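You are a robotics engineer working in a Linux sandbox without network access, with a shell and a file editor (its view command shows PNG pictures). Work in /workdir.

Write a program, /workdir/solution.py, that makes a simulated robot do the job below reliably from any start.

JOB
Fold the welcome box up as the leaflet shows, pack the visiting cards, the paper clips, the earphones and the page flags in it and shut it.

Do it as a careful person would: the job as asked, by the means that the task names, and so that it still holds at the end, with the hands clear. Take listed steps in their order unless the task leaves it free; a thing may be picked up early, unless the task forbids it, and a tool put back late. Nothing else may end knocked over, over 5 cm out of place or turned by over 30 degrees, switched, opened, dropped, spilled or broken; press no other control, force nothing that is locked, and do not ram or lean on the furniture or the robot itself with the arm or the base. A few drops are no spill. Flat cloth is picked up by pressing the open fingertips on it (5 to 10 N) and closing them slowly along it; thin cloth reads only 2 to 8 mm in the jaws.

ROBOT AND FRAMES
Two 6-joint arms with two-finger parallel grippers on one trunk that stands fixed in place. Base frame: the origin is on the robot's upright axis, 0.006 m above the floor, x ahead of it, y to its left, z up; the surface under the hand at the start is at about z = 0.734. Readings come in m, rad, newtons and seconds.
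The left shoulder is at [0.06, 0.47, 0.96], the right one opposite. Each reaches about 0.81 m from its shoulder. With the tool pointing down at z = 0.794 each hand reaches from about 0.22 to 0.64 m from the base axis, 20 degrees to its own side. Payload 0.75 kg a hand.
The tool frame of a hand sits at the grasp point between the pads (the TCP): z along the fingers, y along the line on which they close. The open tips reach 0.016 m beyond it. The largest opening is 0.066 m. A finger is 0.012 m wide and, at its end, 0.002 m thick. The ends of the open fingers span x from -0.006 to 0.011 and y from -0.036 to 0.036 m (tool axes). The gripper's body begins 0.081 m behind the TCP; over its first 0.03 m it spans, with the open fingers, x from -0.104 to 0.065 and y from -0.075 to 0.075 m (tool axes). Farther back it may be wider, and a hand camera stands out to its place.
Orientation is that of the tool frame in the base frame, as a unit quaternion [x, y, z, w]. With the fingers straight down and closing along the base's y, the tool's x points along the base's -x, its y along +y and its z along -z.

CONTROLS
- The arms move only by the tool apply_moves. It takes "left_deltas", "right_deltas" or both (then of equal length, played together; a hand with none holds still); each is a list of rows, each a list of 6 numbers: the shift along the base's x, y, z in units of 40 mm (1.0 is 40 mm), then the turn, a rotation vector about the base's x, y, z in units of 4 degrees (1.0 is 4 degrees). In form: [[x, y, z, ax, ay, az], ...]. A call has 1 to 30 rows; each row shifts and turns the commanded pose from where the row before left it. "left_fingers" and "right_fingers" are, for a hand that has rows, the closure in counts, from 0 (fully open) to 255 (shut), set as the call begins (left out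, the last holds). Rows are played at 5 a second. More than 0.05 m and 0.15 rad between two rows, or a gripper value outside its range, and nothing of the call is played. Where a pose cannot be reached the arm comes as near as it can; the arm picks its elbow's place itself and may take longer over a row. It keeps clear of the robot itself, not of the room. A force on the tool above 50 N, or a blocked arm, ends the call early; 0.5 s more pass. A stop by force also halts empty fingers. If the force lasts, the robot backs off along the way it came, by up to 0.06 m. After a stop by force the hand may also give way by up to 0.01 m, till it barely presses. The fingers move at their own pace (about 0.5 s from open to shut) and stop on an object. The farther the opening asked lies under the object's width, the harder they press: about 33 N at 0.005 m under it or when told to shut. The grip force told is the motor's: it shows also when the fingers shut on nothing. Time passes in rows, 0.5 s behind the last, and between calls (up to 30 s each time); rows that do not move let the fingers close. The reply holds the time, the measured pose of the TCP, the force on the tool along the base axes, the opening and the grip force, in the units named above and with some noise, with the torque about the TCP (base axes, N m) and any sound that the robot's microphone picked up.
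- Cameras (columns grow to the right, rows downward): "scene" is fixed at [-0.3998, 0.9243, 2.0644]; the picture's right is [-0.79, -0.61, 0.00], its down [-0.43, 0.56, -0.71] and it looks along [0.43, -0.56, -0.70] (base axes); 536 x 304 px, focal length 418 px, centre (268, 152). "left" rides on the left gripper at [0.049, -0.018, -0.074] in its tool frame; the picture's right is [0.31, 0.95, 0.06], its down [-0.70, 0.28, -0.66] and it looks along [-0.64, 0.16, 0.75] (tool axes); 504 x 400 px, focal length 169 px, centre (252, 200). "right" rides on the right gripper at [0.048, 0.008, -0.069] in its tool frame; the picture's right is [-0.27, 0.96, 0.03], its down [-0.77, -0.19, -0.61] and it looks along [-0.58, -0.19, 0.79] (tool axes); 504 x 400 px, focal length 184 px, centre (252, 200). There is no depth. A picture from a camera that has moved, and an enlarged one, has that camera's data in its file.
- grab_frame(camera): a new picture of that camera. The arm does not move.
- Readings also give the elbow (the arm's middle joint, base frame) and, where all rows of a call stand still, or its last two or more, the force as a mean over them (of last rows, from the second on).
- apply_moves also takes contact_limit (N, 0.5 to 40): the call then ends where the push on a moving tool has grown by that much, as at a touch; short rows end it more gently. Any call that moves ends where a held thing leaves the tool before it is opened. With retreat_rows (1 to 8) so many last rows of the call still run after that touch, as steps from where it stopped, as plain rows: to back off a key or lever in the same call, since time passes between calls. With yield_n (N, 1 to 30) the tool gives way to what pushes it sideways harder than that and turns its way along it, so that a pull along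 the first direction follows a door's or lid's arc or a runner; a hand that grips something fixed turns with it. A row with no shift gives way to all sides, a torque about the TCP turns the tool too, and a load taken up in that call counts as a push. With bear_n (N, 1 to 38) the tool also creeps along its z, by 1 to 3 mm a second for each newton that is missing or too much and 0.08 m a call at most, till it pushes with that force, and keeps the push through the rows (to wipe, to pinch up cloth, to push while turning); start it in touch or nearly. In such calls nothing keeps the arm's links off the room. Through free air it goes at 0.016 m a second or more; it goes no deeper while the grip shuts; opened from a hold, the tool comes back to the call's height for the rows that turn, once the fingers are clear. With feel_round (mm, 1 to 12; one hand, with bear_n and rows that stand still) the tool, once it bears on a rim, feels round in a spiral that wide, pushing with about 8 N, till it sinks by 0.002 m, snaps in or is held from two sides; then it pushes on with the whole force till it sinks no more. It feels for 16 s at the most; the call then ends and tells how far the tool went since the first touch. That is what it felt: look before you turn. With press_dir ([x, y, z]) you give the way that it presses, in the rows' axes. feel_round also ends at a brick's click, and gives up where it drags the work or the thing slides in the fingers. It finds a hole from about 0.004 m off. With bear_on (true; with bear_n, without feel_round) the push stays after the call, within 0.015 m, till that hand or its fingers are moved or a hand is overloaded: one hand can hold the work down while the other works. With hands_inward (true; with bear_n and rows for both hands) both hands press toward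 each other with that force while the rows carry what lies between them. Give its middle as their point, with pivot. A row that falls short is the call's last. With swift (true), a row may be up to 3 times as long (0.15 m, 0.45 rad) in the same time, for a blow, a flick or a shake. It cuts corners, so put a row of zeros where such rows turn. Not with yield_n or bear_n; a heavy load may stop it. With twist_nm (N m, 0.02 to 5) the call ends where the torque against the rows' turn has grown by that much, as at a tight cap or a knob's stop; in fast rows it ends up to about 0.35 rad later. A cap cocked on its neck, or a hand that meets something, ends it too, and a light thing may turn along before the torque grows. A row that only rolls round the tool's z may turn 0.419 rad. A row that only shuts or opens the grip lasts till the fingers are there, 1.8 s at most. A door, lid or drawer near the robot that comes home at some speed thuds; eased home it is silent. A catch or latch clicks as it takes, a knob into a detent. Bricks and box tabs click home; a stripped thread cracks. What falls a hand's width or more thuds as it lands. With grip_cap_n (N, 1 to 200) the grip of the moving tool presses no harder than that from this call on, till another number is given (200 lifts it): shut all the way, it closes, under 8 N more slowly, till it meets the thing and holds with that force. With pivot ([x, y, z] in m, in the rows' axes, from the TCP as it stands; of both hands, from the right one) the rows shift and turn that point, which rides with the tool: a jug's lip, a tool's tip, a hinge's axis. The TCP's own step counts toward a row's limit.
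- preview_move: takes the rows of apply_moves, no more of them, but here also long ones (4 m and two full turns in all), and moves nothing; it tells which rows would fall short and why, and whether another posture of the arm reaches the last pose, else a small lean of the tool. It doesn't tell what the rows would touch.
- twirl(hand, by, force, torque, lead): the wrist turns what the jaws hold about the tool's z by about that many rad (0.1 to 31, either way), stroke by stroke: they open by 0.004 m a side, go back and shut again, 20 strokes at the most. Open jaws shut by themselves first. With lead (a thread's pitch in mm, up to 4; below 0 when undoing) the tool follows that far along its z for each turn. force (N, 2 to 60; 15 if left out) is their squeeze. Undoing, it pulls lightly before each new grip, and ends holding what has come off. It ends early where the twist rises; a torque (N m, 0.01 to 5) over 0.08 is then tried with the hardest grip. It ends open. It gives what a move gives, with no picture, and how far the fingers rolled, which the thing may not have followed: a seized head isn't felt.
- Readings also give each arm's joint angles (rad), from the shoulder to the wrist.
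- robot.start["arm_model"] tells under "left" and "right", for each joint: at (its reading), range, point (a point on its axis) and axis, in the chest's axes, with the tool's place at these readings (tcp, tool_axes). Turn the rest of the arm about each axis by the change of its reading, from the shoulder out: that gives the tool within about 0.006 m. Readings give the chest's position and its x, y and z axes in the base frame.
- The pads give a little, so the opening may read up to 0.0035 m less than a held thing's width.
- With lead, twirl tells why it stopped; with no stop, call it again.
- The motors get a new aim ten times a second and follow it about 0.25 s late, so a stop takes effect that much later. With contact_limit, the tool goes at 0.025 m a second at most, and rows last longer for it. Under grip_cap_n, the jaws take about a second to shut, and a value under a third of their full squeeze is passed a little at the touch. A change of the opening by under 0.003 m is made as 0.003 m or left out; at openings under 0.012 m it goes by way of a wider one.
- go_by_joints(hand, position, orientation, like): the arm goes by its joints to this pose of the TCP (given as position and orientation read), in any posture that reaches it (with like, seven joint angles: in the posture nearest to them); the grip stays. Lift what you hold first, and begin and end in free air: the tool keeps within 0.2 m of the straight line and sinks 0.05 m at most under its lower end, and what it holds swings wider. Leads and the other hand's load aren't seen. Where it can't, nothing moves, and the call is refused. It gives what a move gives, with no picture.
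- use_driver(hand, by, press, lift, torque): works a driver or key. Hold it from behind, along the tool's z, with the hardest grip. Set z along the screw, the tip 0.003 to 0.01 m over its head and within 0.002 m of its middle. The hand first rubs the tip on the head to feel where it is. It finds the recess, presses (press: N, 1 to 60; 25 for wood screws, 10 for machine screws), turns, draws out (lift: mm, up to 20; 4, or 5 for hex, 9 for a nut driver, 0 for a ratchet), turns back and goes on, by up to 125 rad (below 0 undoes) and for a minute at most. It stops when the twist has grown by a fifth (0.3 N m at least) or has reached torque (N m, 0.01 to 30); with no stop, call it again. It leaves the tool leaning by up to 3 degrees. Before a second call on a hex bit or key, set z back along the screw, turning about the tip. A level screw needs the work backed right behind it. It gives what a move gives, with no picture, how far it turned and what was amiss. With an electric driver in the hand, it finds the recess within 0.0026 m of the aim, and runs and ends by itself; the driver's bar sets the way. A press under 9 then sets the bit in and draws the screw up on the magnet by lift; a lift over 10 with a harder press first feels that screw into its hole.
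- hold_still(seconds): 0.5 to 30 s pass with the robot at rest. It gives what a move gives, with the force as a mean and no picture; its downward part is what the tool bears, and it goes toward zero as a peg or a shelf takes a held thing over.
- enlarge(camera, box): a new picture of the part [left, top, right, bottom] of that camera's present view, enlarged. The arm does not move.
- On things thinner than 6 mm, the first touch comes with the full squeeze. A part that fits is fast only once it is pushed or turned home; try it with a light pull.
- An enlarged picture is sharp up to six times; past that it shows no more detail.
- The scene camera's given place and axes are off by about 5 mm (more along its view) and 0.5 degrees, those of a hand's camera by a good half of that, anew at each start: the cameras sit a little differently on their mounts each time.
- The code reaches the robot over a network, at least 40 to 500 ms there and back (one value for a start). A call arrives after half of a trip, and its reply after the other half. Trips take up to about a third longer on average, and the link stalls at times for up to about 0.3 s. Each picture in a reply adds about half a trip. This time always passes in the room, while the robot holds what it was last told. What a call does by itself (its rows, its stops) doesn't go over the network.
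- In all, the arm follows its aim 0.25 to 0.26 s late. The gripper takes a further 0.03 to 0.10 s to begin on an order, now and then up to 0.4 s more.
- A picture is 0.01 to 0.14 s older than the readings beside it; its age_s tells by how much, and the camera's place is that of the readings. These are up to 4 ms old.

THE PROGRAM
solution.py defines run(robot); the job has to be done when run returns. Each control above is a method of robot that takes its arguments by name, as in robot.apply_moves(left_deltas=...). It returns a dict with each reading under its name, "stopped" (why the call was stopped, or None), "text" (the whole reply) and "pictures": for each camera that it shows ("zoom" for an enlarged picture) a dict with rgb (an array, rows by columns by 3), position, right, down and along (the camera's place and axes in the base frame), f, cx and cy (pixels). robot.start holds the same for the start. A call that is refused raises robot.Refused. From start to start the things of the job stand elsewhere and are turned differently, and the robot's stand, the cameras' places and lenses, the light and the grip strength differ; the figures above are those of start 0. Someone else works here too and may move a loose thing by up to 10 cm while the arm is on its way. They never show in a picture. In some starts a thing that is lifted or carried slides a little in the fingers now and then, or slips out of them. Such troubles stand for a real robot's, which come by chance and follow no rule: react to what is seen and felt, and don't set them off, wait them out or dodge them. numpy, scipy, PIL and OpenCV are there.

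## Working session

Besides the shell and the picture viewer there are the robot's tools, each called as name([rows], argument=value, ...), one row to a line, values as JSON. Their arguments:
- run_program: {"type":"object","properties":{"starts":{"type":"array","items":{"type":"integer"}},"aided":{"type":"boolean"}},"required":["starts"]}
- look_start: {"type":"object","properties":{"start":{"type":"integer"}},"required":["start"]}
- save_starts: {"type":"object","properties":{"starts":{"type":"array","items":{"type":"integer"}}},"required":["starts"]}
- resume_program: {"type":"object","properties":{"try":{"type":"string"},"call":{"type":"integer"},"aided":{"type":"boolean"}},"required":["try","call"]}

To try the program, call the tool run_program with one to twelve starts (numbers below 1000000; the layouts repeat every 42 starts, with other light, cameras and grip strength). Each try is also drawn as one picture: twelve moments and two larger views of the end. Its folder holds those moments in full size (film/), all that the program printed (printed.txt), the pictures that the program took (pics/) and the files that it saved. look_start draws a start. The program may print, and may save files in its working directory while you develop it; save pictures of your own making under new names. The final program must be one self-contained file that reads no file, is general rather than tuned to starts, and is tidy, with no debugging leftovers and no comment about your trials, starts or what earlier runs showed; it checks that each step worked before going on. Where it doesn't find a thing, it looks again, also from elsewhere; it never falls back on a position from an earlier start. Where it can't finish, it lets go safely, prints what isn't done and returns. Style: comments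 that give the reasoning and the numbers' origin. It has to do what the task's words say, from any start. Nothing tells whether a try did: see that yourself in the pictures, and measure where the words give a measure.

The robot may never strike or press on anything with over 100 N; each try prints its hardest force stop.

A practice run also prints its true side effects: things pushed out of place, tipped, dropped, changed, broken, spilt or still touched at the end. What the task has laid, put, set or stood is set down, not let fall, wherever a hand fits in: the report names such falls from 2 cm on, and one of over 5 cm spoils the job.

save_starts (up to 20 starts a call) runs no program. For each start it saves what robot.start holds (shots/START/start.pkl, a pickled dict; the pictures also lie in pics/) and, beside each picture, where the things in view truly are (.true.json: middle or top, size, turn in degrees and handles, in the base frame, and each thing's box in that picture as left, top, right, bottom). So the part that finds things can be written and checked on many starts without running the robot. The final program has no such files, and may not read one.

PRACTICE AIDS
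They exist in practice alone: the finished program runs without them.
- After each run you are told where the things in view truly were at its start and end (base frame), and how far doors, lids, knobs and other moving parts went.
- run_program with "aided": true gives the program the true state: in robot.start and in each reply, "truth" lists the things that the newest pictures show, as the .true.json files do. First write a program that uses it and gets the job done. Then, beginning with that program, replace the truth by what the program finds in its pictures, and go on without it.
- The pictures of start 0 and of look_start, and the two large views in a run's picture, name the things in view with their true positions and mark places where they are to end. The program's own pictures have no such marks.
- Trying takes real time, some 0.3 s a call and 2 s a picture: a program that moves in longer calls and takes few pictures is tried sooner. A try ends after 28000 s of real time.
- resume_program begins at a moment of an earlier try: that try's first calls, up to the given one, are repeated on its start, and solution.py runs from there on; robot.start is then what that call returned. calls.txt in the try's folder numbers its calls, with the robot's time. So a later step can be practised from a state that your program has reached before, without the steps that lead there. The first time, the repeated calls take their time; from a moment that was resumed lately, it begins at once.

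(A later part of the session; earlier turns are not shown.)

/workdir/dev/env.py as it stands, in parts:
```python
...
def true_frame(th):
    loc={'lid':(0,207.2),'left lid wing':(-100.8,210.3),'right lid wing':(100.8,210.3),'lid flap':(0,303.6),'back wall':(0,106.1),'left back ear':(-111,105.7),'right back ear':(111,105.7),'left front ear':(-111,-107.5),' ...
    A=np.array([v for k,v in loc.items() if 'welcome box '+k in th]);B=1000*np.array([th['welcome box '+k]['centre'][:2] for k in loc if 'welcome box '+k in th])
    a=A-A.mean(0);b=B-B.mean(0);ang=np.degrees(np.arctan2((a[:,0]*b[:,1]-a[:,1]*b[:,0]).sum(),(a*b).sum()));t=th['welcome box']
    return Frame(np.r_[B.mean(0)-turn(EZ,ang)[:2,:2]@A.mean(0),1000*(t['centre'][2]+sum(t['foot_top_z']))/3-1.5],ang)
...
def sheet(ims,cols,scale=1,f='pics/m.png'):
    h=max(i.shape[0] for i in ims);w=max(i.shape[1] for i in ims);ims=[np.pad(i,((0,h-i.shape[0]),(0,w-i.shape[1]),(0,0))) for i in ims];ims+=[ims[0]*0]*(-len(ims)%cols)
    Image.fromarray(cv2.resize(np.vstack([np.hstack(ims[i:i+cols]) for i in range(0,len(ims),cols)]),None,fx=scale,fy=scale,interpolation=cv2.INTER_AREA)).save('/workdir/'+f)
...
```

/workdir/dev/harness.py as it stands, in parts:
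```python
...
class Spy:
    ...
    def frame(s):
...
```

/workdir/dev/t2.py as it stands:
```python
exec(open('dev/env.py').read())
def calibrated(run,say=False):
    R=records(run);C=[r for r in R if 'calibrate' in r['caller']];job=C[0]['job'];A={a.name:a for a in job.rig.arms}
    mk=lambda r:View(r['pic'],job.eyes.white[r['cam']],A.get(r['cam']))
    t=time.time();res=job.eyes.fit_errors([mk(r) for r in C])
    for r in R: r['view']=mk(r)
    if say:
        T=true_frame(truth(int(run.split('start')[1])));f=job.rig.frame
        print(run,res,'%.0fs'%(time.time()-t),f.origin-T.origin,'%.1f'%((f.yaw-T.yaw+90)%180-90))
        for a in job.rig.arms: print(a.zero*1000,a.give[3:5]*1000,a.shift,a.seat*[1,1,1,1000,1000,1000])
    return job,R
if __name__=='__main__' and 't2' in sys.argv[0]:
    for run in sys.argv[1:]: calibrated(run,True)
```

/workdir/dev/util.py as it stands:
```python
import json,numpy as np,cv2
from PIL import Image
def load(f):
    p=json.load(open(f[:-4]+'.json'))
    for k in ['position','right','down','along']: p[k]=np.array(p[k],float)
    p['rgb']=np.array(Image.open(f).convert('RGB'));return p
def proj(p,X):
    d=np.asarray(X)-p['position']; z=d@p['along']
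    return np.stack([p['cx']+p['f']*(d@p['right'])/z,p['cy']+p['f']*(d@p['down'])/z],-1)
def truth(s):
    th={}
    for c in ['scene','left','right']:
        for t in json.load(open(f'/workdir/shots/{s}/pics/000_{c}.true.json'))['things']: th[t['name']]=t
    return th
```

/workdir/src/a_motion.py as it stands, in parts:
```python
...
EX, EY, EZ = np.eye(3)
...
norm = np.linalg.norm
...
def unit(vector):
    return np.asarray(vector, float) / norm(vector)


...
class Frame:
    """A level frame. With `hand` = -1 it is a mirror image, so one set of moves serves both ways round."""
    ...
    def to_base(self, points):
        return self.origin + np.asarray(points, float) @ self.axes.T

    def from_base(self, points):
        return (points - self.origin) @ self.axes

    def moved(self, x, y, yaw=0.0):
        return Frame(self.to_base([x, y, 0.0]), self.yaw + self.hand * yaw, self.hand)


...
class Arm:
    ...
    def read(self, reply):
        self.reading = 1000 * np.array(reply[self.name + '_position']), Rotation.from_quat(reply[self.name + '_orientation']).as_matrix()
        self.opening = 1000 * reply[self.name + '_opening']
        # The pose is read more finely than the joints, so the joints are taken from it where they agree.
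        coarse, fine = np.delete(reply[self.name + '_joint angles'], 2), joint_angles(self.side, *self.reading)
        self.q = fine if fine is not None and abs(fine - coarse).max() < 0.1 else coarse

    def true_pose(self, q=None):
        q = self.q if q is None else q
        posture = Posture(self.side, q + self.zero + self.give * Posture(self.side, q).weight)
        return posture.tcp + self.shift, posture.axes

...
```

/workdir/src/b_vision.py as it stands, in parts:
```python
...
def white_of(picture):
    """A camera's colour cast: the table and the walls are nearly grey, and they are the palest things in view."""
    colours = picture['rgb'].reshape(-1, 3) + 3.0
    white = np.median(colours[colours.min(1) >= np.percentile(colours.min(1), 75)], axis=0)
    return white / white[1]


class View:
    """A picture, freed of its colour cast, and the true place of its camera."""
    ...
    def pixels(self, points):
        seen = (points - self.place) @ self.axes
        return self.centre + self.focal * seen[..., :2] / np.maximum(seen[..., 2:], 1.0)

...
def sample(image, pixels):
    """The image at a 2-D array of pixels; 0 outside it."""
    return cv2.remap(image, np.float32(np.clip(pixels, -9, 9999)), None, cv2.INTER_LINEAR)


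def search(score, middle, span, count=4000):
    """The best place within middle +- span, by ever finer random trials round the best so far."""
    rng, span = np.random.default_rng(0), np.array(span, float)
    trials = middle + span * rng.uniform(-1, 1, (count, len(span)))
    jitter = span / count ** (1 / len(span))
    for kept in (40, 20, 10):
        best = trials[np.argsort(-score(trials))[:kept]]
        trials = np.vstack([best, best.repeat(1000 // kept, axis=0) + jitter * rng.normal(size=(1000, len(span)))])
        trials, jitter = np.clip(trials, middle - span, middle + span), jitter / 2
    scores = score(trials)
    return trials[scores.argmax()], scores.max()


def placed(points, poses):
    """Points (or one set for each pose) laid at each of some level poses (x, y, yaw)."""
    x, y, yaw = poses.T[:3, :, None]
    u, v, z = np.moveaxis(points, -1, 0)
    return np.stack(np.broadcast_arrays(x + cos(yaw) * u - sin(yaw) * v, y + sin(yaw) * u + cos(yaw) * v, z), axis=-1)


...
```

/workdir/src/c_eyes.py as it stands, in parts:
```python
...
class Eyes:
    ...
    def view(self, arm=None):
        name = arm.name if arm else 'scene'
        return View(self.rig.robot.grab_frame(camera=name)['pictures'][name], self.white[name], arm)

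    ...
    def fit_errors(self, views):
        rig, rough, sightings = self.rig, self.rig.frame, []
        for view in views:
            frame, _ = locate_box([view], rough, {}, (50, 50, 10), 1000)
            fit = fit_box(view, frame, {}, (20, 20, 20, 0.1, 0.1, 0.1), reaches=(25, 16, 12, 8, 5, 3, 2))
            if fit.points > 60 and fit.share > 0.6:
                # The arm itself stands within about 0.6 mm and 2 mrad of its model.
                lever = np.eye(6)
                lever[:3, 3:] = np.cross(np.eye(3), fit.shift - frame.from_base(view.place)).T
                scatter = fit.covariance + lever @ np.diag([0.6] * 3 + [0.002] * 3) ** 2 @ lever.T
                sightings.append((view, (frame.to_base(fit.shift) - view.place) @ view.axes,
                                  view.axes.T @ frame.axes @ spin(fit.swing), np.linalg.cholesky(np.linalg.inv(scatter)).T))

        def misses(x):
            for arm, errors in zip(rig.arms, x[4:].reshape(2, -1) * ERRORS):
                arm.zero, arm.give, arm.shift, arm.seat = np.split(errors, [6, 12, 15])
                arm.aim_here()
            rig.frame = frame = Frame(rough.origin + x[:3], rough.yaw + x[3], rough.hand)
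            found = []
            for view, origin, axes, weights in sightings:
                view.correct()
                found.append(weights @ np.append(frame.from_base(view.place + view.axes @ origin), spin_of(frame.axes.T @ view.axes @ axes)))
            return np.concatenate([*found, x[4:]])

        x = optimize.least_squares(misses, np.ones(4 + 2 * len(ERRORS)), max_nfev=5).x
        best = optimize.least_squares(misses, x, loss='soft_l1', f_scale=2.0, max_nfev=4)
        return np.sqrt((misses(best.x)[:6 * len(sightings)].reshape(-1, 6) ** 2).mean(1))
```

run_program(starts=[2,10,15,12,19], aided=true)

```text
start 2: the program ran to its end; ended at 127 s after 78 calls; force stops 0; side effects: none; picture: runs/050_start2/film.png
truly, at the start (base frame, m): welcome box middle [0.438, -0.068, 0.74], turned 163.0 degrees; visiting cards middle [0.3, -0.51, 0.749], turned -170.0 degrees; welcome box inside top [0.437, -0.069, 0.741], turned 163.0 degrees; paper clips middle [0.506, -0.385, 0.748], turned 129.0 degrees; earphones middle [0.575, 0.241, 0.749], turned -27.0 degrees; page flags middle [0.601, 0.379, 0.747], turned -44.0 degrees; welcome box right front ear middle [0.364, 0.068, 0.74], turned to -0.0 degrees (shut 90.0, open 0.0); welcome box right side middle [0.332, -0.034, 0.74], turned to 0.0 degrees (shut 90.0, open 0.0); welcome box lid middle [0.376, -0.265, 0.74], turned to 0.0 degrees (shut 90.0, open 0.0); welcome box left lid wing middle [0.471, -0.299, 0.74], turned to 0.0 degrees (shut 90.0, open 0.0); welcome box front wall middle [0.47, 0.034, 0.74], turned to -0.0 degrees (shut 90.0, open 0.0); welcome box wall top middle [0.478, 0.06, 0.74], turned to -0.0 degrees (shut 90.0, open 0.0); welcome box back wall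 middle [0.406, -0.169, 0.74], turned to -0.0 degrees (shut 90.0, open 0.0); welcome box inner wall middle [0.486, 0.087, 0.74], turned to 0.0 degrees (shut 90.0, open 0.0); welcome box left back ear middle [0.512, -0.202, 0.74], turned to 0.0 degrees (shut 90.0, open 0.0); welcome box lid flap middle [0.347, -0.357, 0.74], turned to 0.0 degrees (shut 90.0, open 0.0)
truly, at the end (base frame, m): welcome box middle [0.438, -0.068, 0.74], turned 163.0 degrees; visiting cards middle [0.3, -0.51, 0.749], turned -170.0 degrees; welcome box inside top [0.437, -0.069, 0.741], turned 163.0 degrees; paper clips middle [0.506, -0.385, 0.748], turned 129.0 degrees; earphones middle [0.557, 0.33, 0.749], turned -28.0 degrees; page flags middle [0.601, 0.379, 0.747], turned -44.0 degrees; welcome box lid flap middle [0.347, -0.357, 0.74], turned to 0.0 degrees (shut 90.0, open 0.0); fuse carrier middle [0.399, 0.501, 0.759], turned -58.0 degrees; fuse block middle [0.399, 0.501, 0.748], turned -58.0 degrees; welcome box lid middle [0.376, -0.265, 0.74], turned to 0.0 degrees (shut 90.0, open 0.0); welcome box left lid wing middle [0.471, -0.299, 0.74], turned to 0.0 degrees (shut 90.0, open 0.0); fuse module middle [0.495, 0.511, 0.756], turned -121.0 degrees; welcome box right lid wing middle [0.279, -0.238, 0.74], turned to 0.0 degrees (shut 90.0, open 0.0); welcome box back wall middle [0.406, -0.169, 0.74], turned to -0.0 degrees (shut 90.0, open 0.0); mains module middle [0.607, 0.497, 0.756], turned -74.0 degrees; welcome box left back ear middle [0.512, -0.202, 0.74], turned to 0.0 degrees (shut 90.0, open 0.0)
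truly, parts that move: welcome box right front ear turns from 90 (shut) to 0 (open) degrees: -0 at the start, -0 to -0 on the way, -0 at the end; welcome box right side turns from 90 (shut) to 0 (open) degrees: 0 at the start, 0 to 0 on the way, 0 at the end; welcome box lid turns from 90 (shut) to 0 (open) degrees: 0 at the start, 0 to 0 on the way, 0 at the end; welcome box left lid wing turns from 90 (shut) to 0 (open) degrees: 0 at the start, 0 to 0 on the way, 0 at the end; welcome box front wall turns from 90 (shut) to 0 (open) degrees: -0 at the start, -0 to -0 on the way, -0 at the end; welcome box wall top turns from 90 (shut) to 0 (open) degrees: -0 at the start, -0 to -0 on the way, -0 at the end; welcome box back wall turns from 90 (shut) to 0 (open) degrees: -0 at the start, -0 to -0 on the way, -0 at the end; welcome box inner wall turns from 90 (shut) to 0 (open) degrees: 0 at the start, 0 to 0 on the way, 0 at the end
[0.6 0.4 0.5 0.6 0.3 0.4 0.2 0.5 0.5 0.5 0.7 0.7 0.5 0.9 0.4 0.3 0.8 0.9 0.5]
cpu 10 [439.1 -63.4 740.7] -17.1 -1 true [438. -68.] [0.738, 0.741] -17.5
[-27.   -5.9  -0.6  73.4  13.2  14.9] [-0.  -0.2 -0.  -2.8 -3.  -0. ] [ 0.2  5.2 -1. ] [ 1.1  0.2  3.9  0.5  1.8 -0.2]
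[-18.2  -5.1  -4.   96.8 -20.1  -2.2] [ 0.   0.  -0.1 -2.9 -4.8 -0. ] [-0.2 -5.2  1. ] [ 1.7  1.3  1.7  0.8  0.4 -0.1]

start 10: the program ran to its end; ended at 164 s after 78 calls; force stops 0; side effects: none; picture: runs/050_start10/film.png
truly, at the start (base frame, m): welcome box middle [0.447, -0.081, 0.745], turned 37.0 degrees; visiting cards middle [0.458, 0.356, 0.753], turned 111.0 degrees; welcome box inside top [0.446, -0.079, 0.746], turned 37.0 degrees; paper clips middle [0.653, -0.375, 0.753], turned -37.0 degrees; earphones middle [0.607, 0.329, 0.754], turned 79.0 degrees; page flags middle [0.602, -0.258, 0.752], turned -120.0 degrees; welcome box left front ear middle [0.423, -0.233, 0.745], turned to -0.0 degrees (shut 90.0, open 0.0); welcome box left side middle [0.358, -0.148, 0.745], turned to 0.0 degrees (shut 90.0, open 0.0); welcome box lid flap middle [0.265, 0.162, 0.745], turned to 0.0 degrees (shut 90.0, open 0.0); welcome box lid middle [0.323, 0.085, 0.745], turned to -0.0 degrees (shut 90.0, open 0.0); welcome box right lid wing middle [0.401, 0.148, 0.745], turned to 0.0 degrees (shut 90.0, open 0.0); welcome box front wall middle [0.511, -0.166, 0.745], turned to -0.0 degrees (shut 90.0, open 0.0); welcome box left back ear middle [0.295, -0.063, 0.745], turned to 0.0 degrees (shut 90.0, open 0.0); welcome box wall top middle [0.528, -0.188, 0.745], turned to -0.0 degrees (shut 90.0, open 0.0); welcome box inner wall middle [0.544, -0.21, 0.745], turned to -0.0 degrees (shut 90.0, open 0.0); welcome box left lid wing middle [0.24, 0.027, 0.745], turned to 0.0 degrees (shut 90.0, open 0.0)
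truly, at the end (base frame, m): welcome box middle [0.447, -0.081, 0.745], turned 37.0 degrees; visiting cards middle [0.458, 0.356, 0.753], turned 111.0 degrees; welcome box inside top [0.446, -0.079, 0.746], turned 37.0 degrees; paper clips middle [0.653, -0.375, 0.753], turned -37.0 degrees; earphones middle [0.607, 0.329, 0.754], turned 79.0 degrees; fuse block middle [0.319, 0.535, 0.753], turned -89.0 degrees; welcome box left front ear middle [0.423, -0.233, 0.745], turned to -0.0 degrees (shut 90.0, open 0.0); welcome box right lid wing middle [0.401, 0.148, 0.745], turned to 0.0 degrees (shut 90.0, open 0.0); welcome box inner wall middle [0.544, -0.21, 0.745], turned to -0.0 degrees (shut 90.0, open 0.0); end block middle [0.327, 0.657, 0.76], turned -67.0 degrees; welcome box left side middle [0.358, -0.148, 0.745], turned to 0.0 degrees (shut 90.0, open 0.0); welcome box wall top middle [0.528, -0.188, 0.745], turned to -0.0 degrees (shut 90.0, open 0.0); fuse module middle [0.446, 0.665, 0.761], turned -33.0 degrees; welcome box lid flap middle [0.265, 0.162, 0.745], turned to 0.0 degrees (shut 90.0, open 0.0); welcome box front wall middle [0.511, -0.166, 0.745], turned to -0.0 degrees (shut 90.0, open 0.0); mains module middle [0.626, 0.581, 0.761], turned -144.0 degrees
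truly, parts that move: welcome box left front ear turns from 90 (shut) to 0 (open) degrees: -0 at the start, -0 to -0 on the way, -0 at the end; welcome box left side turns from 90 (shut) to 0 (open) degrees: 0 at the start, 0 to 0 on the way, 0 at the end; welcome box lid flap turns from 90 (shut) to 0 (open) degrees: 0 at the start, 0 to 0 on the way, 0 at the end; welcome box lid turns from 90 (shut) to 0 (open) degrees: -0 at the start, -0 to -0 on the way, -0 at the end; welcome box right lid wing turns from 90 (shut) to 0 (open) degrees: 0 at the start, 0 to 0 on the way, 0 at the end; welcome box front wall turns from 90 (shut) to 0 (open) degrees: -0 at the start, -0 to -0 on the way, -0 at the end; welcome box left back ear turns from 90 (shut) to 0 (open) degrees: 0 at the start, 0 to 0 on the way, 0 at the end; welcome box wall top turns from 90 (shut) to 0 (open) degrees: -0 at the start, -0 to -0 on the way, -0 at the end
[0.6 0.7 0.9 0.7 0.6 0.6 1.5 1.4 0.7 0.8 0.3 0.7 0.8 1.5 0.6 0.5 0.2 1.2 0.6 0.5]
cpu 10 [441.6 -77.6 744. ] 37.2 1 true [447. -81.] [0.743, 0.746] 36.9
[ -5.1   1.3   3.7 -25.6  53.1  -3.5] [-0.  -0.1  0.1  0.8  3.6  0. ] [ 0.7 -2.5  0.5] [ 1.  -1.2 -1.5  2.8 -5.7  0.1]
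[  5.9  -1.    2.7 -16.8  21.6  52.7] [-0.  -0.3  0.1 -1.8  1.8  0. ] [-0.7  2.5 -0.5] [ 0.3  2.8 -0.7  0.5  2.8  0.2]

start 15: the program ran to its end; ended at 118 s after 78 calls; force stops 0; side effects: none; picture: runs/050_start15/film.png
truly, at the start (base frame, m): welcome box middle [0.346, -0.058, 0.735], turned 31.0 degrees; visiting cards middle [0.613, 0.375, 0.744], turned 28.0 degrees; welcome box inside top [0.345, -0.057, 0.736], turned 31.0 degrees; paper clips middle [0.389, -0.35, 0.743], turned 6.0 degrees; earphones middle [0.463, 0.251, 0.744], turned 163.0 degrees; page flags middle [0.525, -0.511, 0.742], turned 63.0 degrees; welcome box inner wall middle [0.429, -0.197, 0.735], turned to -0.0 degrees (shut 90.0, open 0.0); welcome box wall top middle [0.415, -0.174, 0.735], turned to -0.0 degrees (shut 90.0, open 0.0); welcome box front wall middle [0.401, -0.15, 0.735], turned to -0.0 degrees (shut 90.0, open 0.0); welcome box left front ear middle [0.306, -0.207, 0.735], turned to -0.0 degrees (shut 90.0, open 0.0); welcome box right front ear middle [0.497, -0.094, 0.735], turned to -0.0 degrees (shut 90.0, open 0.0); welcome box left side middle [0.251, -0.115, 0.735], turned to 0.0 degrees (shut 90.0, open 0.0); welcome box right back ear middle [0.387, 0.089, 0.735], turned to 0.0 degrees (shut 90.0, open 0.0); welcome box back wall middle [0.292, 0.033, 0.735], turned to -0.0 degrees (shut 90.0, open 0.0); welcome box right side middle [0.442, -0.002, 0.735], turned to -0.0 degrees (shut 90.0, open 0.0); welcome box right lid wing middle [0.325, 0.174, 0.735], turned to 0.0 degrees (shut 90.0, open 0.0)
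truly, at the end (base frame, m): welcome box middle [0.346, -0.058, 0.735], turned 31.0 degrees; visiting cards middle [0.613, 0.375, 0.744], turned 28.0 degrees; welcome box inside top [0.345, -0.057, 0.736], turned 31.0 degrees; paper clips middle [0.389, -0.35, 0.743], turned 6.0 degrees; earphones middle [0.463, 0.251, 0.744], turned 163.0 degrees; page flags middle [0.525, -0.511, 0.742], turned 63.0 degrees; fuse block middle [0.351, 0.488, 0.743], turned -124.0 degrees; end block middle [0.319, 0.581, 0.747], turned -106.0 degrees; welcome box left front ear middle [0.306, -0.207, 0.735], turned to -0.0 degrees (shut 90.0, open 0.0); welcome box inner wall middle [0.429, -0.197, 0.735], turned to -0.0 degrees (shut 90.0, open 0.0); welcome box wall top middle [0.415, -0.174, 0.735], turned to -0.0 degrees (shut 90.0, open 0.0); welcome box right lid wing middle [0.325, 0.174, 0.735], turned to 0.0 degrees (shut 90.0, open 0.0); welcome box front wall middle [0.401, -0.15, 0.735], turned to -0.0 degrees (shut 90.0, open 0.0); mains module middle [0.614, 0.53, 0.751], turned -62.0 degrees; welcome box lid flap middle [0.191, 0.203, 0.735], turned to 0.0 degrees (shut 90.0, open 0.0); mains module middle [0.563, 0.638, 0.751], turned -94.0 degrees
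truly, parts that move: welcome box inner wall turns from 90 (shut) to 0 (open) degrees: -0 at the start, -0 to -0 on the way, -0 at the end; welcome box wall top turns from 90 (shut) to 0 (open) degrees: -0 at the start, -0 to -0 on the way, -0 at the end; welcome box front wall turns from 90 (shut) to 0 (open) degrees: -0 at the start, -0 to -0 on the way, -0 at the end; welcome box left front ear turns from 90 (shut) to 0 (open) degrees: -0 at the start, -0 to -0 on the way, -0 at the end; welcome box right front ear turns from 90 (shut) to 0 (open) degrees: -0 at the start, -0 to -0 on the way, -0 at the end; welcome box left side turns from 90 (shut) to 0 (open) degrees: 0 at the start, 0 to 0 on the way, 0 at the end; welcome box right back ear turns from 90 (shut) to 0 (open) degrees: 0 at the start, 0 to 0 on the way, 0 at the end; welcome box back wall turns from 90 (shut) to 0 (open) degrees: -0 at the start, -0 to -0 on the way, -0 at the end
[0.5 0.5 0.4 1.4 0.3 0.7 0.5 0.4 1.1 0.4 0.8 0.7 1.2 0.8 0.7 1.1 0.8 0.5 1.  0.8]
cpu 10 [343.9 -56.6 733.4] 30.9 1 true [346. -58.] [0.733, 0.736] 30.7
[  4.1  -0.7   0.6 -21.4  15.6 -17.8] [ 0.   0.2 -0.  -1.1  0.4 -0. ] [-0.2 -0.1 -0.9] [-2.4  4.1  2.1 -1.  -2.3 -0.1]
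[  1.6  -4.1   9.1   8.7 -10.6 -16.2] [-0.  -0.2  0.1 -1.9 -2.3 -0. ] [0.2 0.1 0.9] [ 5.1 -1.5 -3.1  2.5 -0.7  0.1]

start 12: the program ran to its end; ended at 139 s after 78 calls; force stops 0; side effects: none; picture: runs/050_start12/film.png
truly, at the start (base frame, m): welcome box middle [0.403, -0.011, 0.743], turned -13.0 degrees; visiting cards middle [0.352, 0.337, 0.752], turned -179.0 degrees; welcome box inside top [0.404, -0.01, 0.745], turned -13.0 degrees; paper clips middle [0.49, -0.396, 0.751], turned -78.0 degrees; earphones middle [0.589, 0.261, 0.753], turned -56.0 degrees; page flags middle [0.369, -0.316, 0.751], turned -76.0 degrees; welcome box left lid wing middle [0.353, 0.216, 0.743], turned to 0.0 degrees (shut 90.0, open 0.0); welcome box lid middle [0.451, 0.19, 0.743], turned to 0.0 degrees (shut 90.0, open 0.0); welcome box left back ear middle [0.319, 0.117, 0.743], turned to 0.0 degrees (shut 90.0, open 0.0); welcome box back wall middle [0.428, 0.092, 0.743], turned to -0.0 degrees (shut 90.0, open 0.0); welcome box lid flap middle [0.473, 0.284, 0.743], turned to 0.0 degrees (shut 90.0, open 0.0); welcome box wall top middle [0.373, -0.142, 0.743], turned to -0.0 degrees (shut 90.0, open 0.0); welcome box inner wall middle [0.366, -0.169, 0.743], turned to 0.0 degrees (shut 90.0, open 0.0); welcome box front wall middle [0.379, -0.115, 0.743], turned to -0.0 degrees (shut 90.0, open 0.0); welcome box left front ear middle [0.271, -0.091, 0.743], turned to -0.0 degrees (shut 90.0, open 0.0); welcome box right lid wing middle [0.55, 0.17, 0.743], turned to 0.0 degrees (shut 90.0, open 0.0)
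truly, at the end (base frame, m): welcome box middle [0.403, -0.011, 0.743], turned -13.0 degrees; visiting cards middle [0.352, 0.337, 0.752], turned -179.0 degrees; welcome box inside top [0.404, -0.01, 0.745], turned -13.0 degrees; paper clips middle [0.49, -0.396, 0.751], turned -78.0 degrees; earphones middle [0.589, 0.261, 0.753], turned -56.0 degrees; page flags middle [0.369, -0.316, 0.751], turned -76.0 degrees; fuse carrier middle [0.309, 0.498, 0.763], turned -38.0 degrees; fuse block middle [0.309, 0.498, 0.752], turned -38.0 degrees; mains module middle [0.466, 0.527, 0.76], turned -109.0 degrees; welcome box lid flap middle [0.473, 0.284, 0.743], turned to 0.0 degrees (shut 90.0, open 0.0); welcome box left lid wing middle [0.353, 0.216, 0.743], turned to 0.0 degrees (shut 90.0, open 0.0); end block middle [0.284, 0.608, 0.758], turned -107.0 degrees; welcome box lid middle [0.451, 0.19, 0.743], turned to 0.0 degrees (shut 90.0, open 0.0); welcome box inner wall middle [0.366, -0.169, 0.743], turned to 0.0 degrees (shut 90.0, open 0.0); fuse module middle [0.39, 0.649, 0.76], turned -54.0 degrees; welcome box wall top middle [0.373, -0.142, 0.743], turned to -0.0 degrees (shut 90.0, open 0.0)
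truly, parts that move: welcome box left lid wing turns from 90 (shut) to 0 (open) degrees: 0 at the start, 0 to 0 on the way, 0 at the end; welcome box lid turns from 90 (shut) to 0 (open) degrees: 0 at the start, 0 to 0 on the way, 0 at the end; welcome box left back ear turns from 90 (shut) to 0 (open) degrees: 0 at the start, 0 to 0 on the way, 0 at the end; welcome box back wall turns from 90 (shut) to 0 (open) degrees: -0 at the start, -0 to -0 on the way, -0 at the end; welcome box lid flap turns from 90 (shut) to 0 (open) degrees: 0 at the start, 0 to 0 on the way, 0 at the end; welcome box wall top turns from 90 (shut) to 0 (open) degrees: -0 at the start, -0 to -0 on the way, -0 at the end; welcome box inner wall turns from 90 (shut) to 0 (open) degrees: 0 at the start, 0 to 0 on the way, 0 at the end; welcome box front wall turns from 90 (shut) to 0 (open) degrees: -0 at the start, -0 to -0 on the way, -0 at the end
[0.5 0.4 0.6 0.5 0.8 1.  0.6 0.4 0.5 0.8 0.3 0.6 0.7 0.6 0.3 0.8 0.6 0.4 0.8]
cpu 10 [401.9 -10.  742.6] -13.2 1 true [403. -11.] [0.742, 0.745] -13.3
[ 11.3   1.2  -0.4 -48.3  13.9 -34.3] [ 0.  -0.1  0.1 -0.2  1.7  0. ] [-0.3 -2.  -0.4] [ 0.9 -2.2  1.5 -3.8 -3.2  0.5]
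[  6.6   0.5   0.7 -21.6   4.4  68.1] [ 0.  -0.1  0.  -2.5 -1.   0. ] [0.3 2.  0.4] [ 1.2  2.9 -3.2 -1.8 -1.2  0.3]

start 19: the program ran to its end; ended at 127 s after 78 calls; force stops 0; side effects: none; picture: runs/050_start19/film.png
truly, at the start (base frame, m): welcome box middle [0.408, -0.098, 0.745], turned 0.0 degrees; visiting cards middle [0.356, 0.389, 0.753], turned 127.0 degrees; welcome box inside top [0.408, -0.096, 0.746], turned 0.0 degrees; paper clips middle [0.615, 0.197, 0.753], turned 124.0 degrees; earphones middle [0.484, -0.493, 0.754], turned 171.0 degrees; page flags middle [0.516, -0.289, 0.753], turned 170.0 degrees; welcome box front wall middle [0.408, -0.204, 0.745], turned to -0.0 degrees (shut 90.0, open 0.0); welcome box wall top middle [0.407, -0.232, 0.745], turned to -0.0 degrees (shut 90.0, open 0.0); welcome box left front ear middle [0.297, -0.205, 0.745], turned to -0.0 degrees (shut 90.0, open 0.0); welcome box inner wall middle [0.407, -0.26, 0.745], turned to 0.0 degrees (shut 90.0, open 0.0); welcome box left side middle [0.297, -0.098, 0.745], turned to 0.0 degrees (shut 90.0, open 0.0); welcome box right front ear middle [0.519, -0.206, 0.745], turned to -0.0 degrees (shut 90.0, open 0.0); welcome box left lid wing middle [0.308, 0.113, 0.745], turned to 0.0 degrees (shut 90.0, open 0.0); welcome box lid middle [0.409, 0.109, 0.745], turned to 0.0 degrees (shut 90.0, open 0.0); welcome box right side middle [0.519, -0.099, 0.745], turned to 0.0 degrees (shut 90.0, open 0.0); welcome box lid flap middle [0.41, 0.206, 0.745], turned to 0.0 degrees (shut 90.0, open 0.0)
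truly, at the end (base frame, m): welcome box middle [0.408, -0.098, 0.745], turned 0.0 degrees; visiting cards middle [0.356, 0.389, 0.753], turned 127.0 degrees; welcome box inside top [0.408, -0.096, 0.746], turned 0.0 degrees; paper clips middle [0.615, 0.197, 0.753], turned 124.0 degrees; earphones middle [0.484, -0.493, 0.754], turned 171.0 degrees; page flags middle [0.516, -0.289, 0.753], turned 170.0 degrees; fuse carrier middle [0.351, 0.537, 0.764], turned -133.0 degrees; fuse module middle [0.448, 0.519, 0.761], turned -59.0 degrees; fuse block middle [0.351, 0.537, 0.753], turned -133.0 degrees; welcome box inner wall middle [0.407, -0.26, 0.745], turned to 0.0 degrees (shut 90.0, open 0.0); welcome box wall top middle [0.407, -0.232, 0.745], turned to -0.0 degrees (shut 90.0, open 0.0); mains module middle [0.544, 0.503, 0.761], turned -132.0 degrees; welcome box lid flap middle [0.41, 0.206, 0.745], turned to 0.0 degrees (shut 90.0, open 0.0); welcome box front wall middle [0.408, -0.204, 0.745], turned to -0.0 degrees (shut 90.0, open 0.0); welcome box left front ear middle [0.297, -0.205, 0.745], turned to -0.0 degrees (shut 90.0, open 0.0); end block middle [0.409, 0.637, 0.758], turned -79.0 degrees
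truly, parts that move: welcome box front wall turns from 90 (shut) to 0 (open) degrees: -0 at the start, -0 to -0 on the way, -0 at the end; welcome box wall top turns from 90 (shut) to 0 (open) degrees: -0 at the start, -0 to -0 on the way, -0 at the end; welcome box left front ear turns from 90 (shut) to 0 (open) degrees: -0 at the start, -0 to -0 on the way, -0 at the end; welcome box inner wall turns from 90 (shut) to 0 (open) degrees: 0 at the start, 0 to 0 on the way, 0 at the end; welcome box left side turns from 90 (shut) to 0 (open) degrees: 0 at the start, 0 to 0 on the way, 0 at the end; welcome box right front ear turns from 90 (shut) to 0 (open) degrees: -0 at the start, -0 to -0 on the way, -0 at the end; welcome box left lid wing turns from 90 (shut) to 0 (open) degrees: 0 at the start, 0 to 0 on the way, 0 at the end; welcome box lid turns from 90 (shut) to 0 (open) degrees: 0 at the start, 0 to 0 on the way, 0 at the end
[ 2.   1.6  2.1  1.2  1.5  0.8 18.6  1.3  1.1  1.6  0.6  0.7  0.7  0.4  0.6  0.5  0.5  0.4  0.4  0.4]
cpu 9 [ 404.9 -100.1  740.4] 0.1 1 true [408. -98.] [0.743, 0.746] 0.0
[-19.    6.8  -3.9  57.2  44.2  43.6] [ 0.  -0.4 -0.5  0.6 -4.  -0. ] [ 2.4  3.1 -0.7] [ 0.4 -0.4  2.3  2.1 -1.8 -0.4]
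[ 1.1 -1.2 -0.7 27.  -8.1 20.2] [-0.   0.  -0.  -0.8 -1.9 -0. ] [-1.5 -6.3 -3.5] [-1.  -0.2  1.7 -1.5 -4.5  0.2]
```

```bash
cd /workdir && sed -i "s/loss='soft_l1', f_scale=2.0, max_nfev=4/loss='cauchy', f_scale=2.0, max_nfev=12/" src/c_eyes.py && cat > dev/t3.py <<'E'
exec(open('dev/t2.py').read())
ims=[];D={}
for run in ['049_start16','050_start2','050_start10','050_start15','050_start12','050_start19']:
    job,R=calibrated(run,'19' in run);z=job.rig.frame.origin[2];S=[r for r in R if 'experiment' in r['caller']]
    D[run]=(job,S)
    X,Y=np.mgrid[800:200:-2.5,700:100:-2.5];P=np.stack([X,Y,X*0+z+20],-1)
    for r in S[:2]:
        v=r['view'];ims.append(np.uint8(np.clip(sample(v.colour,v.pixels(P))*170,0,255)))
pickle.dump(D,open('/tmp/D.pkl','wb'))
sheet(ims,6)
E
python3 dev/t3.py
```

```text
050_start19 [ 0.2  0.5  0.5  0.4  0.4  0.6 20.1  0.5  0.6  0.4  0.6  0.7  0.8  0.4  0.5  0.5  0.5  0.4  0.4  0.4] 11s [-3.4 -1.9 -2.6] 0.4
[-20.3   5.3  -1.7  53.8  46.6  43.5] [ 0.6 -2.9] [ 2.6  1.2 -0.8] [ 0.5 -0.9  1.1 -1.5 -1.5 -0.3]
[ 1.7 -1.  -0.9 27.  -8.2 20.3] [-0.8 -1.7] [-1.4 -6.3 -3.3] [-1.  -0.2  1.7 -1.4 -4.5  0.2]
```

View /workdir/pics/m.png

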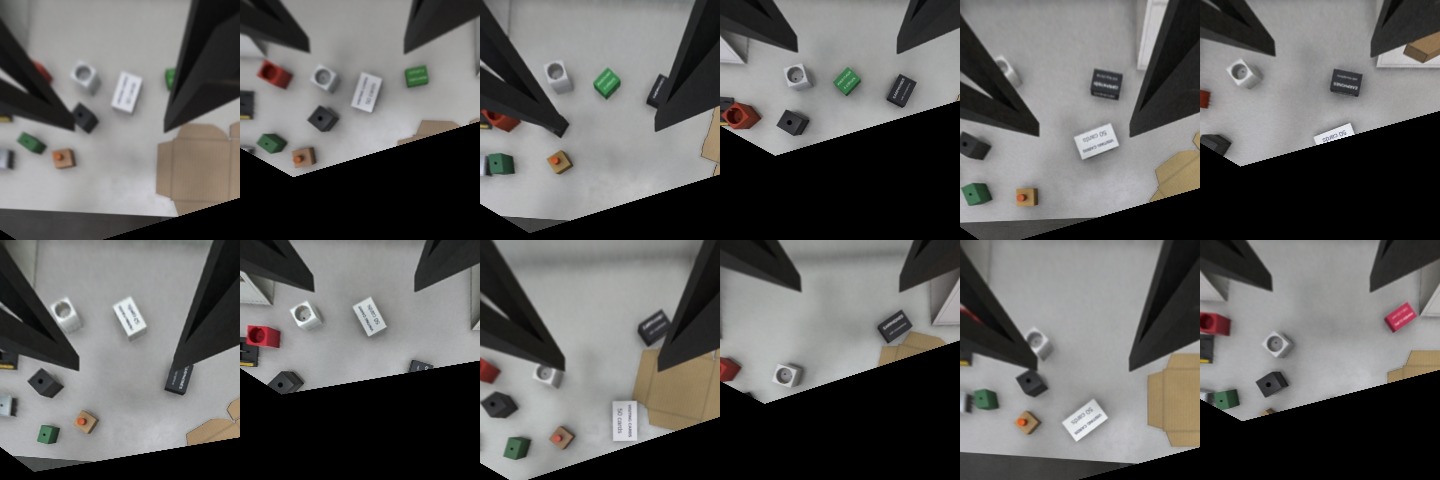

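```bash
cd /workdir && cat > dev/t4.py <<'E'
exec(open('dev/env.py').read())
D=pickle.load(open('/tmp/D.pkl','rb'));seen={}
for run,(job,S) in D.items():
    for n,t in S[-1]['th'].items():
        if n not in seen and not (n.startswith('welcome box ') and 'moves' in t): seen[n]=1;print({k:v for k,v in t.items() if k not in('box','tilt','foot_top_z')})
job,S=D['049_start16']
def tri(*o):
    A=0;b=0
    for v,p in o:
        d=unit(v.axes@np.r_[(np.array(p)-v.centre)/v.focal,1]);M=np.eye(3)-np.outer(d,d);A=A+M;b=b+M@v.place
    return np.linalg.solve(A,b)
print(tri((S[6]['view'],(282.5,205)),(S[7]['view'],(274,135))),tri((S[6]['view'],(301,337.5)),(S[7]['view'],(302.5,294))))
ims=[]
for s in range(20):
    p=pickle.load(open(f'shots/{s}/start.pkl','rb'))['pictures']['scene'];v=View(p,white_of(p));T=true_frame(truth(s))
    X,Y=np.mgrid[900:150:-5,800:-800:-5];im=np.uint8(np.clip(sample(v.colour,v.pixels(np.stack([X,Y,X*0+T.origin[2]],-1)))*170,0,255))
    for y in (400,0,-400):
        for x in (200,400,600): cv2.circle(im,((800-y)//5,(900-x)//5),2,(0,0,255),-1)
    ims.append(im)
sheet(ims,5)
E
python3 dev/t4.py
```

```text
{'name': 'welcome box', 'centre': [0.366, -0.017, 0.749], 'size': [0.173, 0.163, 0.003], 'yaw': -2.0}
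{'name': 'visiting cards', 'centre': [0.567, 0.383, 0.758], 'size': [0.088, 0.054, 0.02], 'yaw': -18.0}
{'name': 'welcome box inside', 'top': [0.366, -0.015, 0.751], 'size': [0.146, 0.126], 'yaw': -2.0}
{'name': 'paper clips', 'centre': [0.58, -0.365, 0.757], 'size': [0.061, 0.042, 0.019], 'yaw': 79.0}
{'name': 'earphones', 'centre': [0.421, -0.372, 0.759], 'size': [0.065, 0.046, 0.023], 'yaw': 132.0}
{'name': 'page flags', 'centre': [0.61, 0.256, 0.756], 'size': [0.053, 0.044, 0.017], 'yaw': 101.0}
{'name': 'fuse carrier', 'centre': [0.403, 0.545, 0.769], 'size': [0.018, 0.018, 0.032], 'yaw': -79.0}
{'name': 'fuse module', 'centre': [0.5, 0.489, 0.766], 'size': [0.047, 0.045, 0.036], 'yaw': -39.0}
{'name': 'fuse block', 'centre': [0.403, 0.545, 0.758], 'size': [0.044, 0.044, 0.02], 'yaw': -79.0}
{'name': 'end block', 'centre': [0.44, 0.622, 0.763], 'size': [0.03, 0.045, 0.03], 'yaw': -36.0}
{'name': 'mains module', 'centre': [0.598, 0.483, 0.766], 'size': [0.047, 0.045, 0.036], 'yaw': -121.0}
{'name': 'welcome box leaflet', 'centre': [0.715, -0.111, 0.88], 'size': [0.42, 0.193, 0.265], 'yaw': -89.0}
[ 631.1 -321.1  751.2] [ 645.1 -329.  1033.1]
```

View /workdir/pics/m.png

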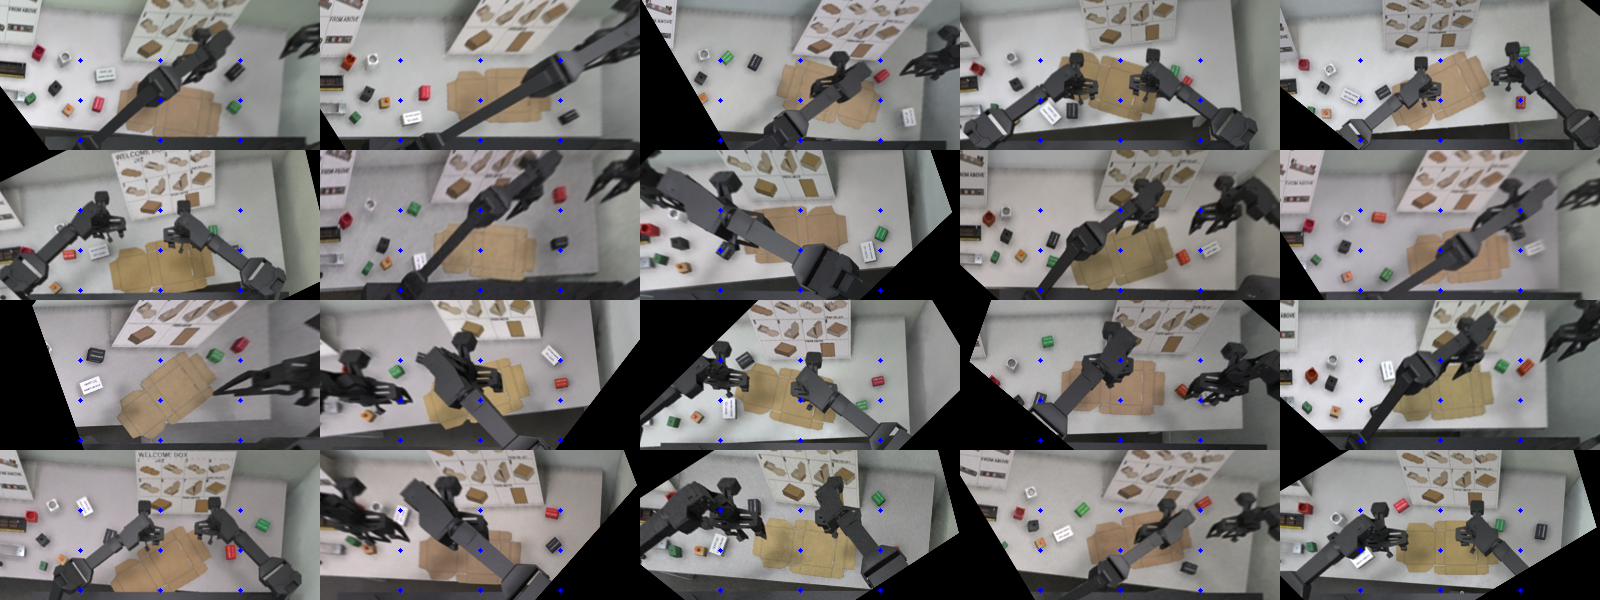

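```bash
cd /workdir
cat >> src/b_vision.py <<'E'


# Length, width and height of the four packs; each is up to 9 % larger or smaller.
PACKS = {'visiting cards': (92.0, 56.5, 20.0), 'page flags': (55.0, 45.0, 18.0),
         'earphones': (69.5, 49.5, 22.5), 'paper clips': (62.5, 42.0, 20.5)}
# A pack as it is seen: `frame` lies under its middle, with x along its length.
Pack = namedtuple('Pack', 'name frame size score')
SIDES = np.array([EX, EY, -EX, -EY])


def find_pack(view, name, frame, span, count=4000):
    """The likeliest place of a pack near `frame`: its colour ends at all four sides, and it has print on top.

    Blocks of the same colours lie about, but they are smaller and carry no print.
    """
    red, green, blue = np.log(view.colour).transpose(2, 0, 1)
    likeness = {'visiting cards': np.minimum(np.minimum(red, green), blue).clip(-0.6) / 0.2,
                'page flags': ((green - red) / 0.4).clip(0, 1),
                'earphones': ((0.62 - view.colour.max(2)) / 0.25).clip(0, 1),
                'paper clips': ((red - green - 0.2) / 0.5).clip(0, 1)}[name]
    white, size = name == 'visiting cards', np.array(PACKS[name])
    line = int(np.clip(12 * view.focal / norm(frame.origin - view.place), 5, 25))       # a line of print is under 12 mm high
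    marks = cv2.morphologyEx(green + blue, cv2.MORPH_BLACKHAT if white else cv2.MORPH_TOPHAT, np.ones((line, line)))
    marks = ((marks - 0.15) / 0.2 if white else (marks - 0.5) / 0.4).clip(0, 1)
    rim = np.array([side + part * np.cross(EZ, side) for side in SIDES for part in np.linspace(-0.8, 0.8, 6)]) / 2
    top, out = np.array([(x, y, 1.0) for x in (-0.2, 0, 0.2) for y in np.linspace(-0.3, 0.3, 9)]), SIDES.repeat(6, axis=0)

    def score(poses, margins):
        def at(image, points):
            return sample(image, view.pixels(frame.to_base(placed(points, poses))))

        sizes = size * np.pad(poses[:, None, 3:], ((0, 0), (0, 0), (0, 1)), constant_values=1)
        foot = placed(rim * sizes, poses)
        # Where the camera sees a side face, the colour ends at the foot; white sides are as grey as the table.
        facing = ((frame.from_base(view.place) - foot) * (placed(rim * sizes + out, poses) - foot)).sum(2, keepdims=True) > 0
        edge = rim * sizes + size[2] * EZ * (white | ~facing)
        steps = np.mean([(at(likeness, edge - margin * out) - at(likeness - 9, edge + margin * out) - 9).clip(0, 1) for margin in margins], axis=0)
        sides = steps.reshape(-1, 4, 6).mean(2)
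        return (sides.mean(1) + sides.min(1)) / 2 * (0.4 + 6 * at(marks, top * sizes).mean(1)).clip(0, 1)

    rough, _ = search(lambda poses: score(poses, [6]), [0, 0, 0, 1, 1], (*span, 0, 0), count)
    best, merit = search(lambda poses: score(poses, [1, 2, 4]), rough, (7, 7, 12, 0.11, 0.11), 2000)
    return Pack(name, frame.moved(*best[:3]), size * [*best[3:], 1], merit)
E
sed -i 's|jitter = span / count \*\* (1 / len(span))|jitter = span / count ** (1 / np.count_nonzero(span))|' src/b_vision.py
cat > dev/t4.py <<'E'
exec(open('dev/env.py').read())
D=pickle.load(open('/tmp/D.pkl','rb'));t0=time.time()
def err(p,t,off): 
    T=Frame(np.array(t['centre'])*1000+off,t['yaw']);e=T.from_base(p.frame.origin)
    return '%.2f(%.0f,%.0f,%.0f|%.0f,%.0f)'%(p.score,e[0],e[1],(p.frame.yaw-t['yaw']+90)%180-90,*(p.size-np.array(t['size'])*1000)[:2]) if norm(e[:2])<25 else '%.2fX'%p.score
for run,(job,S) in D.items():
    z=job.rig.frame.origin[2];off=job.rig.frame.origin-true_frame(truth(int(run.split('start')[1]))).origin;print(run)
    for n in PACKS:
        o=''
        for cam,sd in (('left',1),('right',-1)):
            C=[r for r in S if r['cam']==cam]
            for r in C[:2]: o+=' '+err(find_pack(r['view'],n,Frame([490,360*sd,z]),(250,240,90),20000),r['th'].get(n) or S[-1]['th'][n],off)
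            for r in C[2:]:
                t=r['th'].get(n) or S[-1]['th'][n];c=np.array(t['centre'])*1000;a=r['view'].arm;tcp,ax=a.true_pose(r['view'].q)
                if norm((tcp-c)[:2])<40: o+=' C'+err(find_pack(r['view'],n,Frame([c[0]+5,c[1]-5,z],t['yaw']+5),(20,20,20),1000),t,off)
        print(n[:5],o.replace('-0,','0,'))
print(time.time()-t0)
E
python3 dev/t4.py
```

```text
049_start16
visit  0.68(1,0,-1|2,1) 0.89(0,0,-0|1,-0) C0.92(1,0,-0|1,-0) C0.80(0,0,-0|2,-0) 0.26X 0.29X
page   0.08(6,2,-19|-4,-4) 0.70(0,-1,0|-2,-4) C0.83(0,-1,-0|-1,-1) C0.85(0,-1,1|0,-2) 0.02X 0.01X
earph  0.26X 0.28X 0.72(-1,2,0|0,-1) 0.08X C0.74(-1,0,0|0,1) C0.66(-1,0,-0|0,1)
paper  0.04X 0.15X 0.65(-1,-2,-2|1,-5) 0.84(0,-1,-1|1,-2) C0.94(-1,-2,0|0,-0) C0.97(-1,-1,-0|-1,-0)
050_start2
visit  0.29X 0.45X 0.99(-4,2,0|1,1) 0.28X C1.00(-6,3,-0|2,1) C1.00(-7,3,0|2,1)
page   0.62(-1,1,-1|0,-2) 0.77(-2,0,0|1,-1) C0.92(-1,0,0|1,1) C0.93(-1,0,0|1,1) 0.02X 0.02X
earph  0.25(-2,2,-1|-3,-4) 0.76(-1,1,0|-1,1) C0.77(-2,-1,1|0,0) 0.07X 0.14X
paper  0.08X 0.02X 0.75(-3,-4,-0|-3,-3) 0.89(-2,-3,1|0,0) C0.95(-3,-3,1|0,-0) C0.97(-3,-3,1|0,1)
050_start10
visit  1.00(2,5,0|-1,-0) 0.39X C1.00(2,4,0|-1,0) C1.00(3,4,-0|0,-2) 0.13X 0.36X
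page   0.07X 0.05X 0.29(1,1,0|-6,-6) 0.54(1,0,-2|-2,-2) C0.87(1,1,0|-1,0) C0.90(1,0,1|-1,-0)
earph  0.80(0,7,0|-2,-4) 0.82(2,6,0|-1,-2) C0.71(1,4,0|-1,-1) C0.67(1,2,2|-1,2) 0.12X 0.07X
paper  0.07X 0.01X 0.55(-1,0,-1|-3,-3) 0.75(1,-1,0|-3,-2) C0.96(1,-1,-0|-1,-0) C0.97(0,-1,-0|-1,-0)
050_start15
visit  0.89(-1,1,1|1,-0) 0.99(0,0,1|0,1) C1.00(-1,1,1|0,1) C1.00(-1,0,0|0,1) 0.33X 0.36X
page   0.13X 0.03X 0.27(15,-3,75|-10,-8) 0.80(1,-2,-1|0,0) C0.88(1,-3,1|0,2) C0.91(1,-3,0|1,1)
earph  0.35(6,0,-1|-11,0) 0.22X C0.83(1,0,-0|1,0) C0.72(1,1,-1|0,1) 0.10X 0.14X
paper  0.04X 0.03X 0.85(2,-1,-0|0,2) 0.02X C0.94(2,0,0|0,2) C0.97(2,-1,0|0,1)
050_start12
visit  1.00(1,-1,-1|0,-1) 0.30X C0.72(2,1,-1|-1,0) C0.57(2,2,-2|0,-1) 0.17X 0.27X
page   0.11X 0.02X 0.58(1,1,-1|1,-1) 0.01X C0.80(1,1,-0|1,0) C0.84(1,0,-1|0,1)
earph  0.69(-2,-1,3|-3,-4) 0.91(-1,-1,1|-1,-1) C0.91(-1,-1,1|0,0) C0.71(-1,-1,2|1,1) 0.07X 0.08X
paper  0.06X 0.00X 0.55(2,1,-1|-2,-2) 0.87(1,0,-1|-2,-1) C0.92(1,1,-1|-2,-1) C0.96(0,1,-0|-2,-0)
050_start19
visit  0.99(3,1,-0|1,1) 0.30X C1.00(2,1,-1|2,0) C1.00(2,0,-0|1,-0) 0.35X 0.28X
page   0.03X 0.02X 0.74(-4,-2,0|-1,-0) 0.34(-5,-3,1|-6,-0) C0.94(-2,-2,1|0,1) C0.96(-2,-1,1|1,1)
earph  0.23X 0.19X 0.40(-2,-1,0|0,0) 0.23(-13,-3,-62|-9,1) C0.73(-4,-2,1|0,-0) C0.71(-4,-1,2|0,1)
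paper  0.04X 0.81(1,0,-0|-3,-0) C0.94(3,0,1|-1,-0) C0.95(4,1,1|-1,-1) 0.01X 0.02X
29.869092226028442
```

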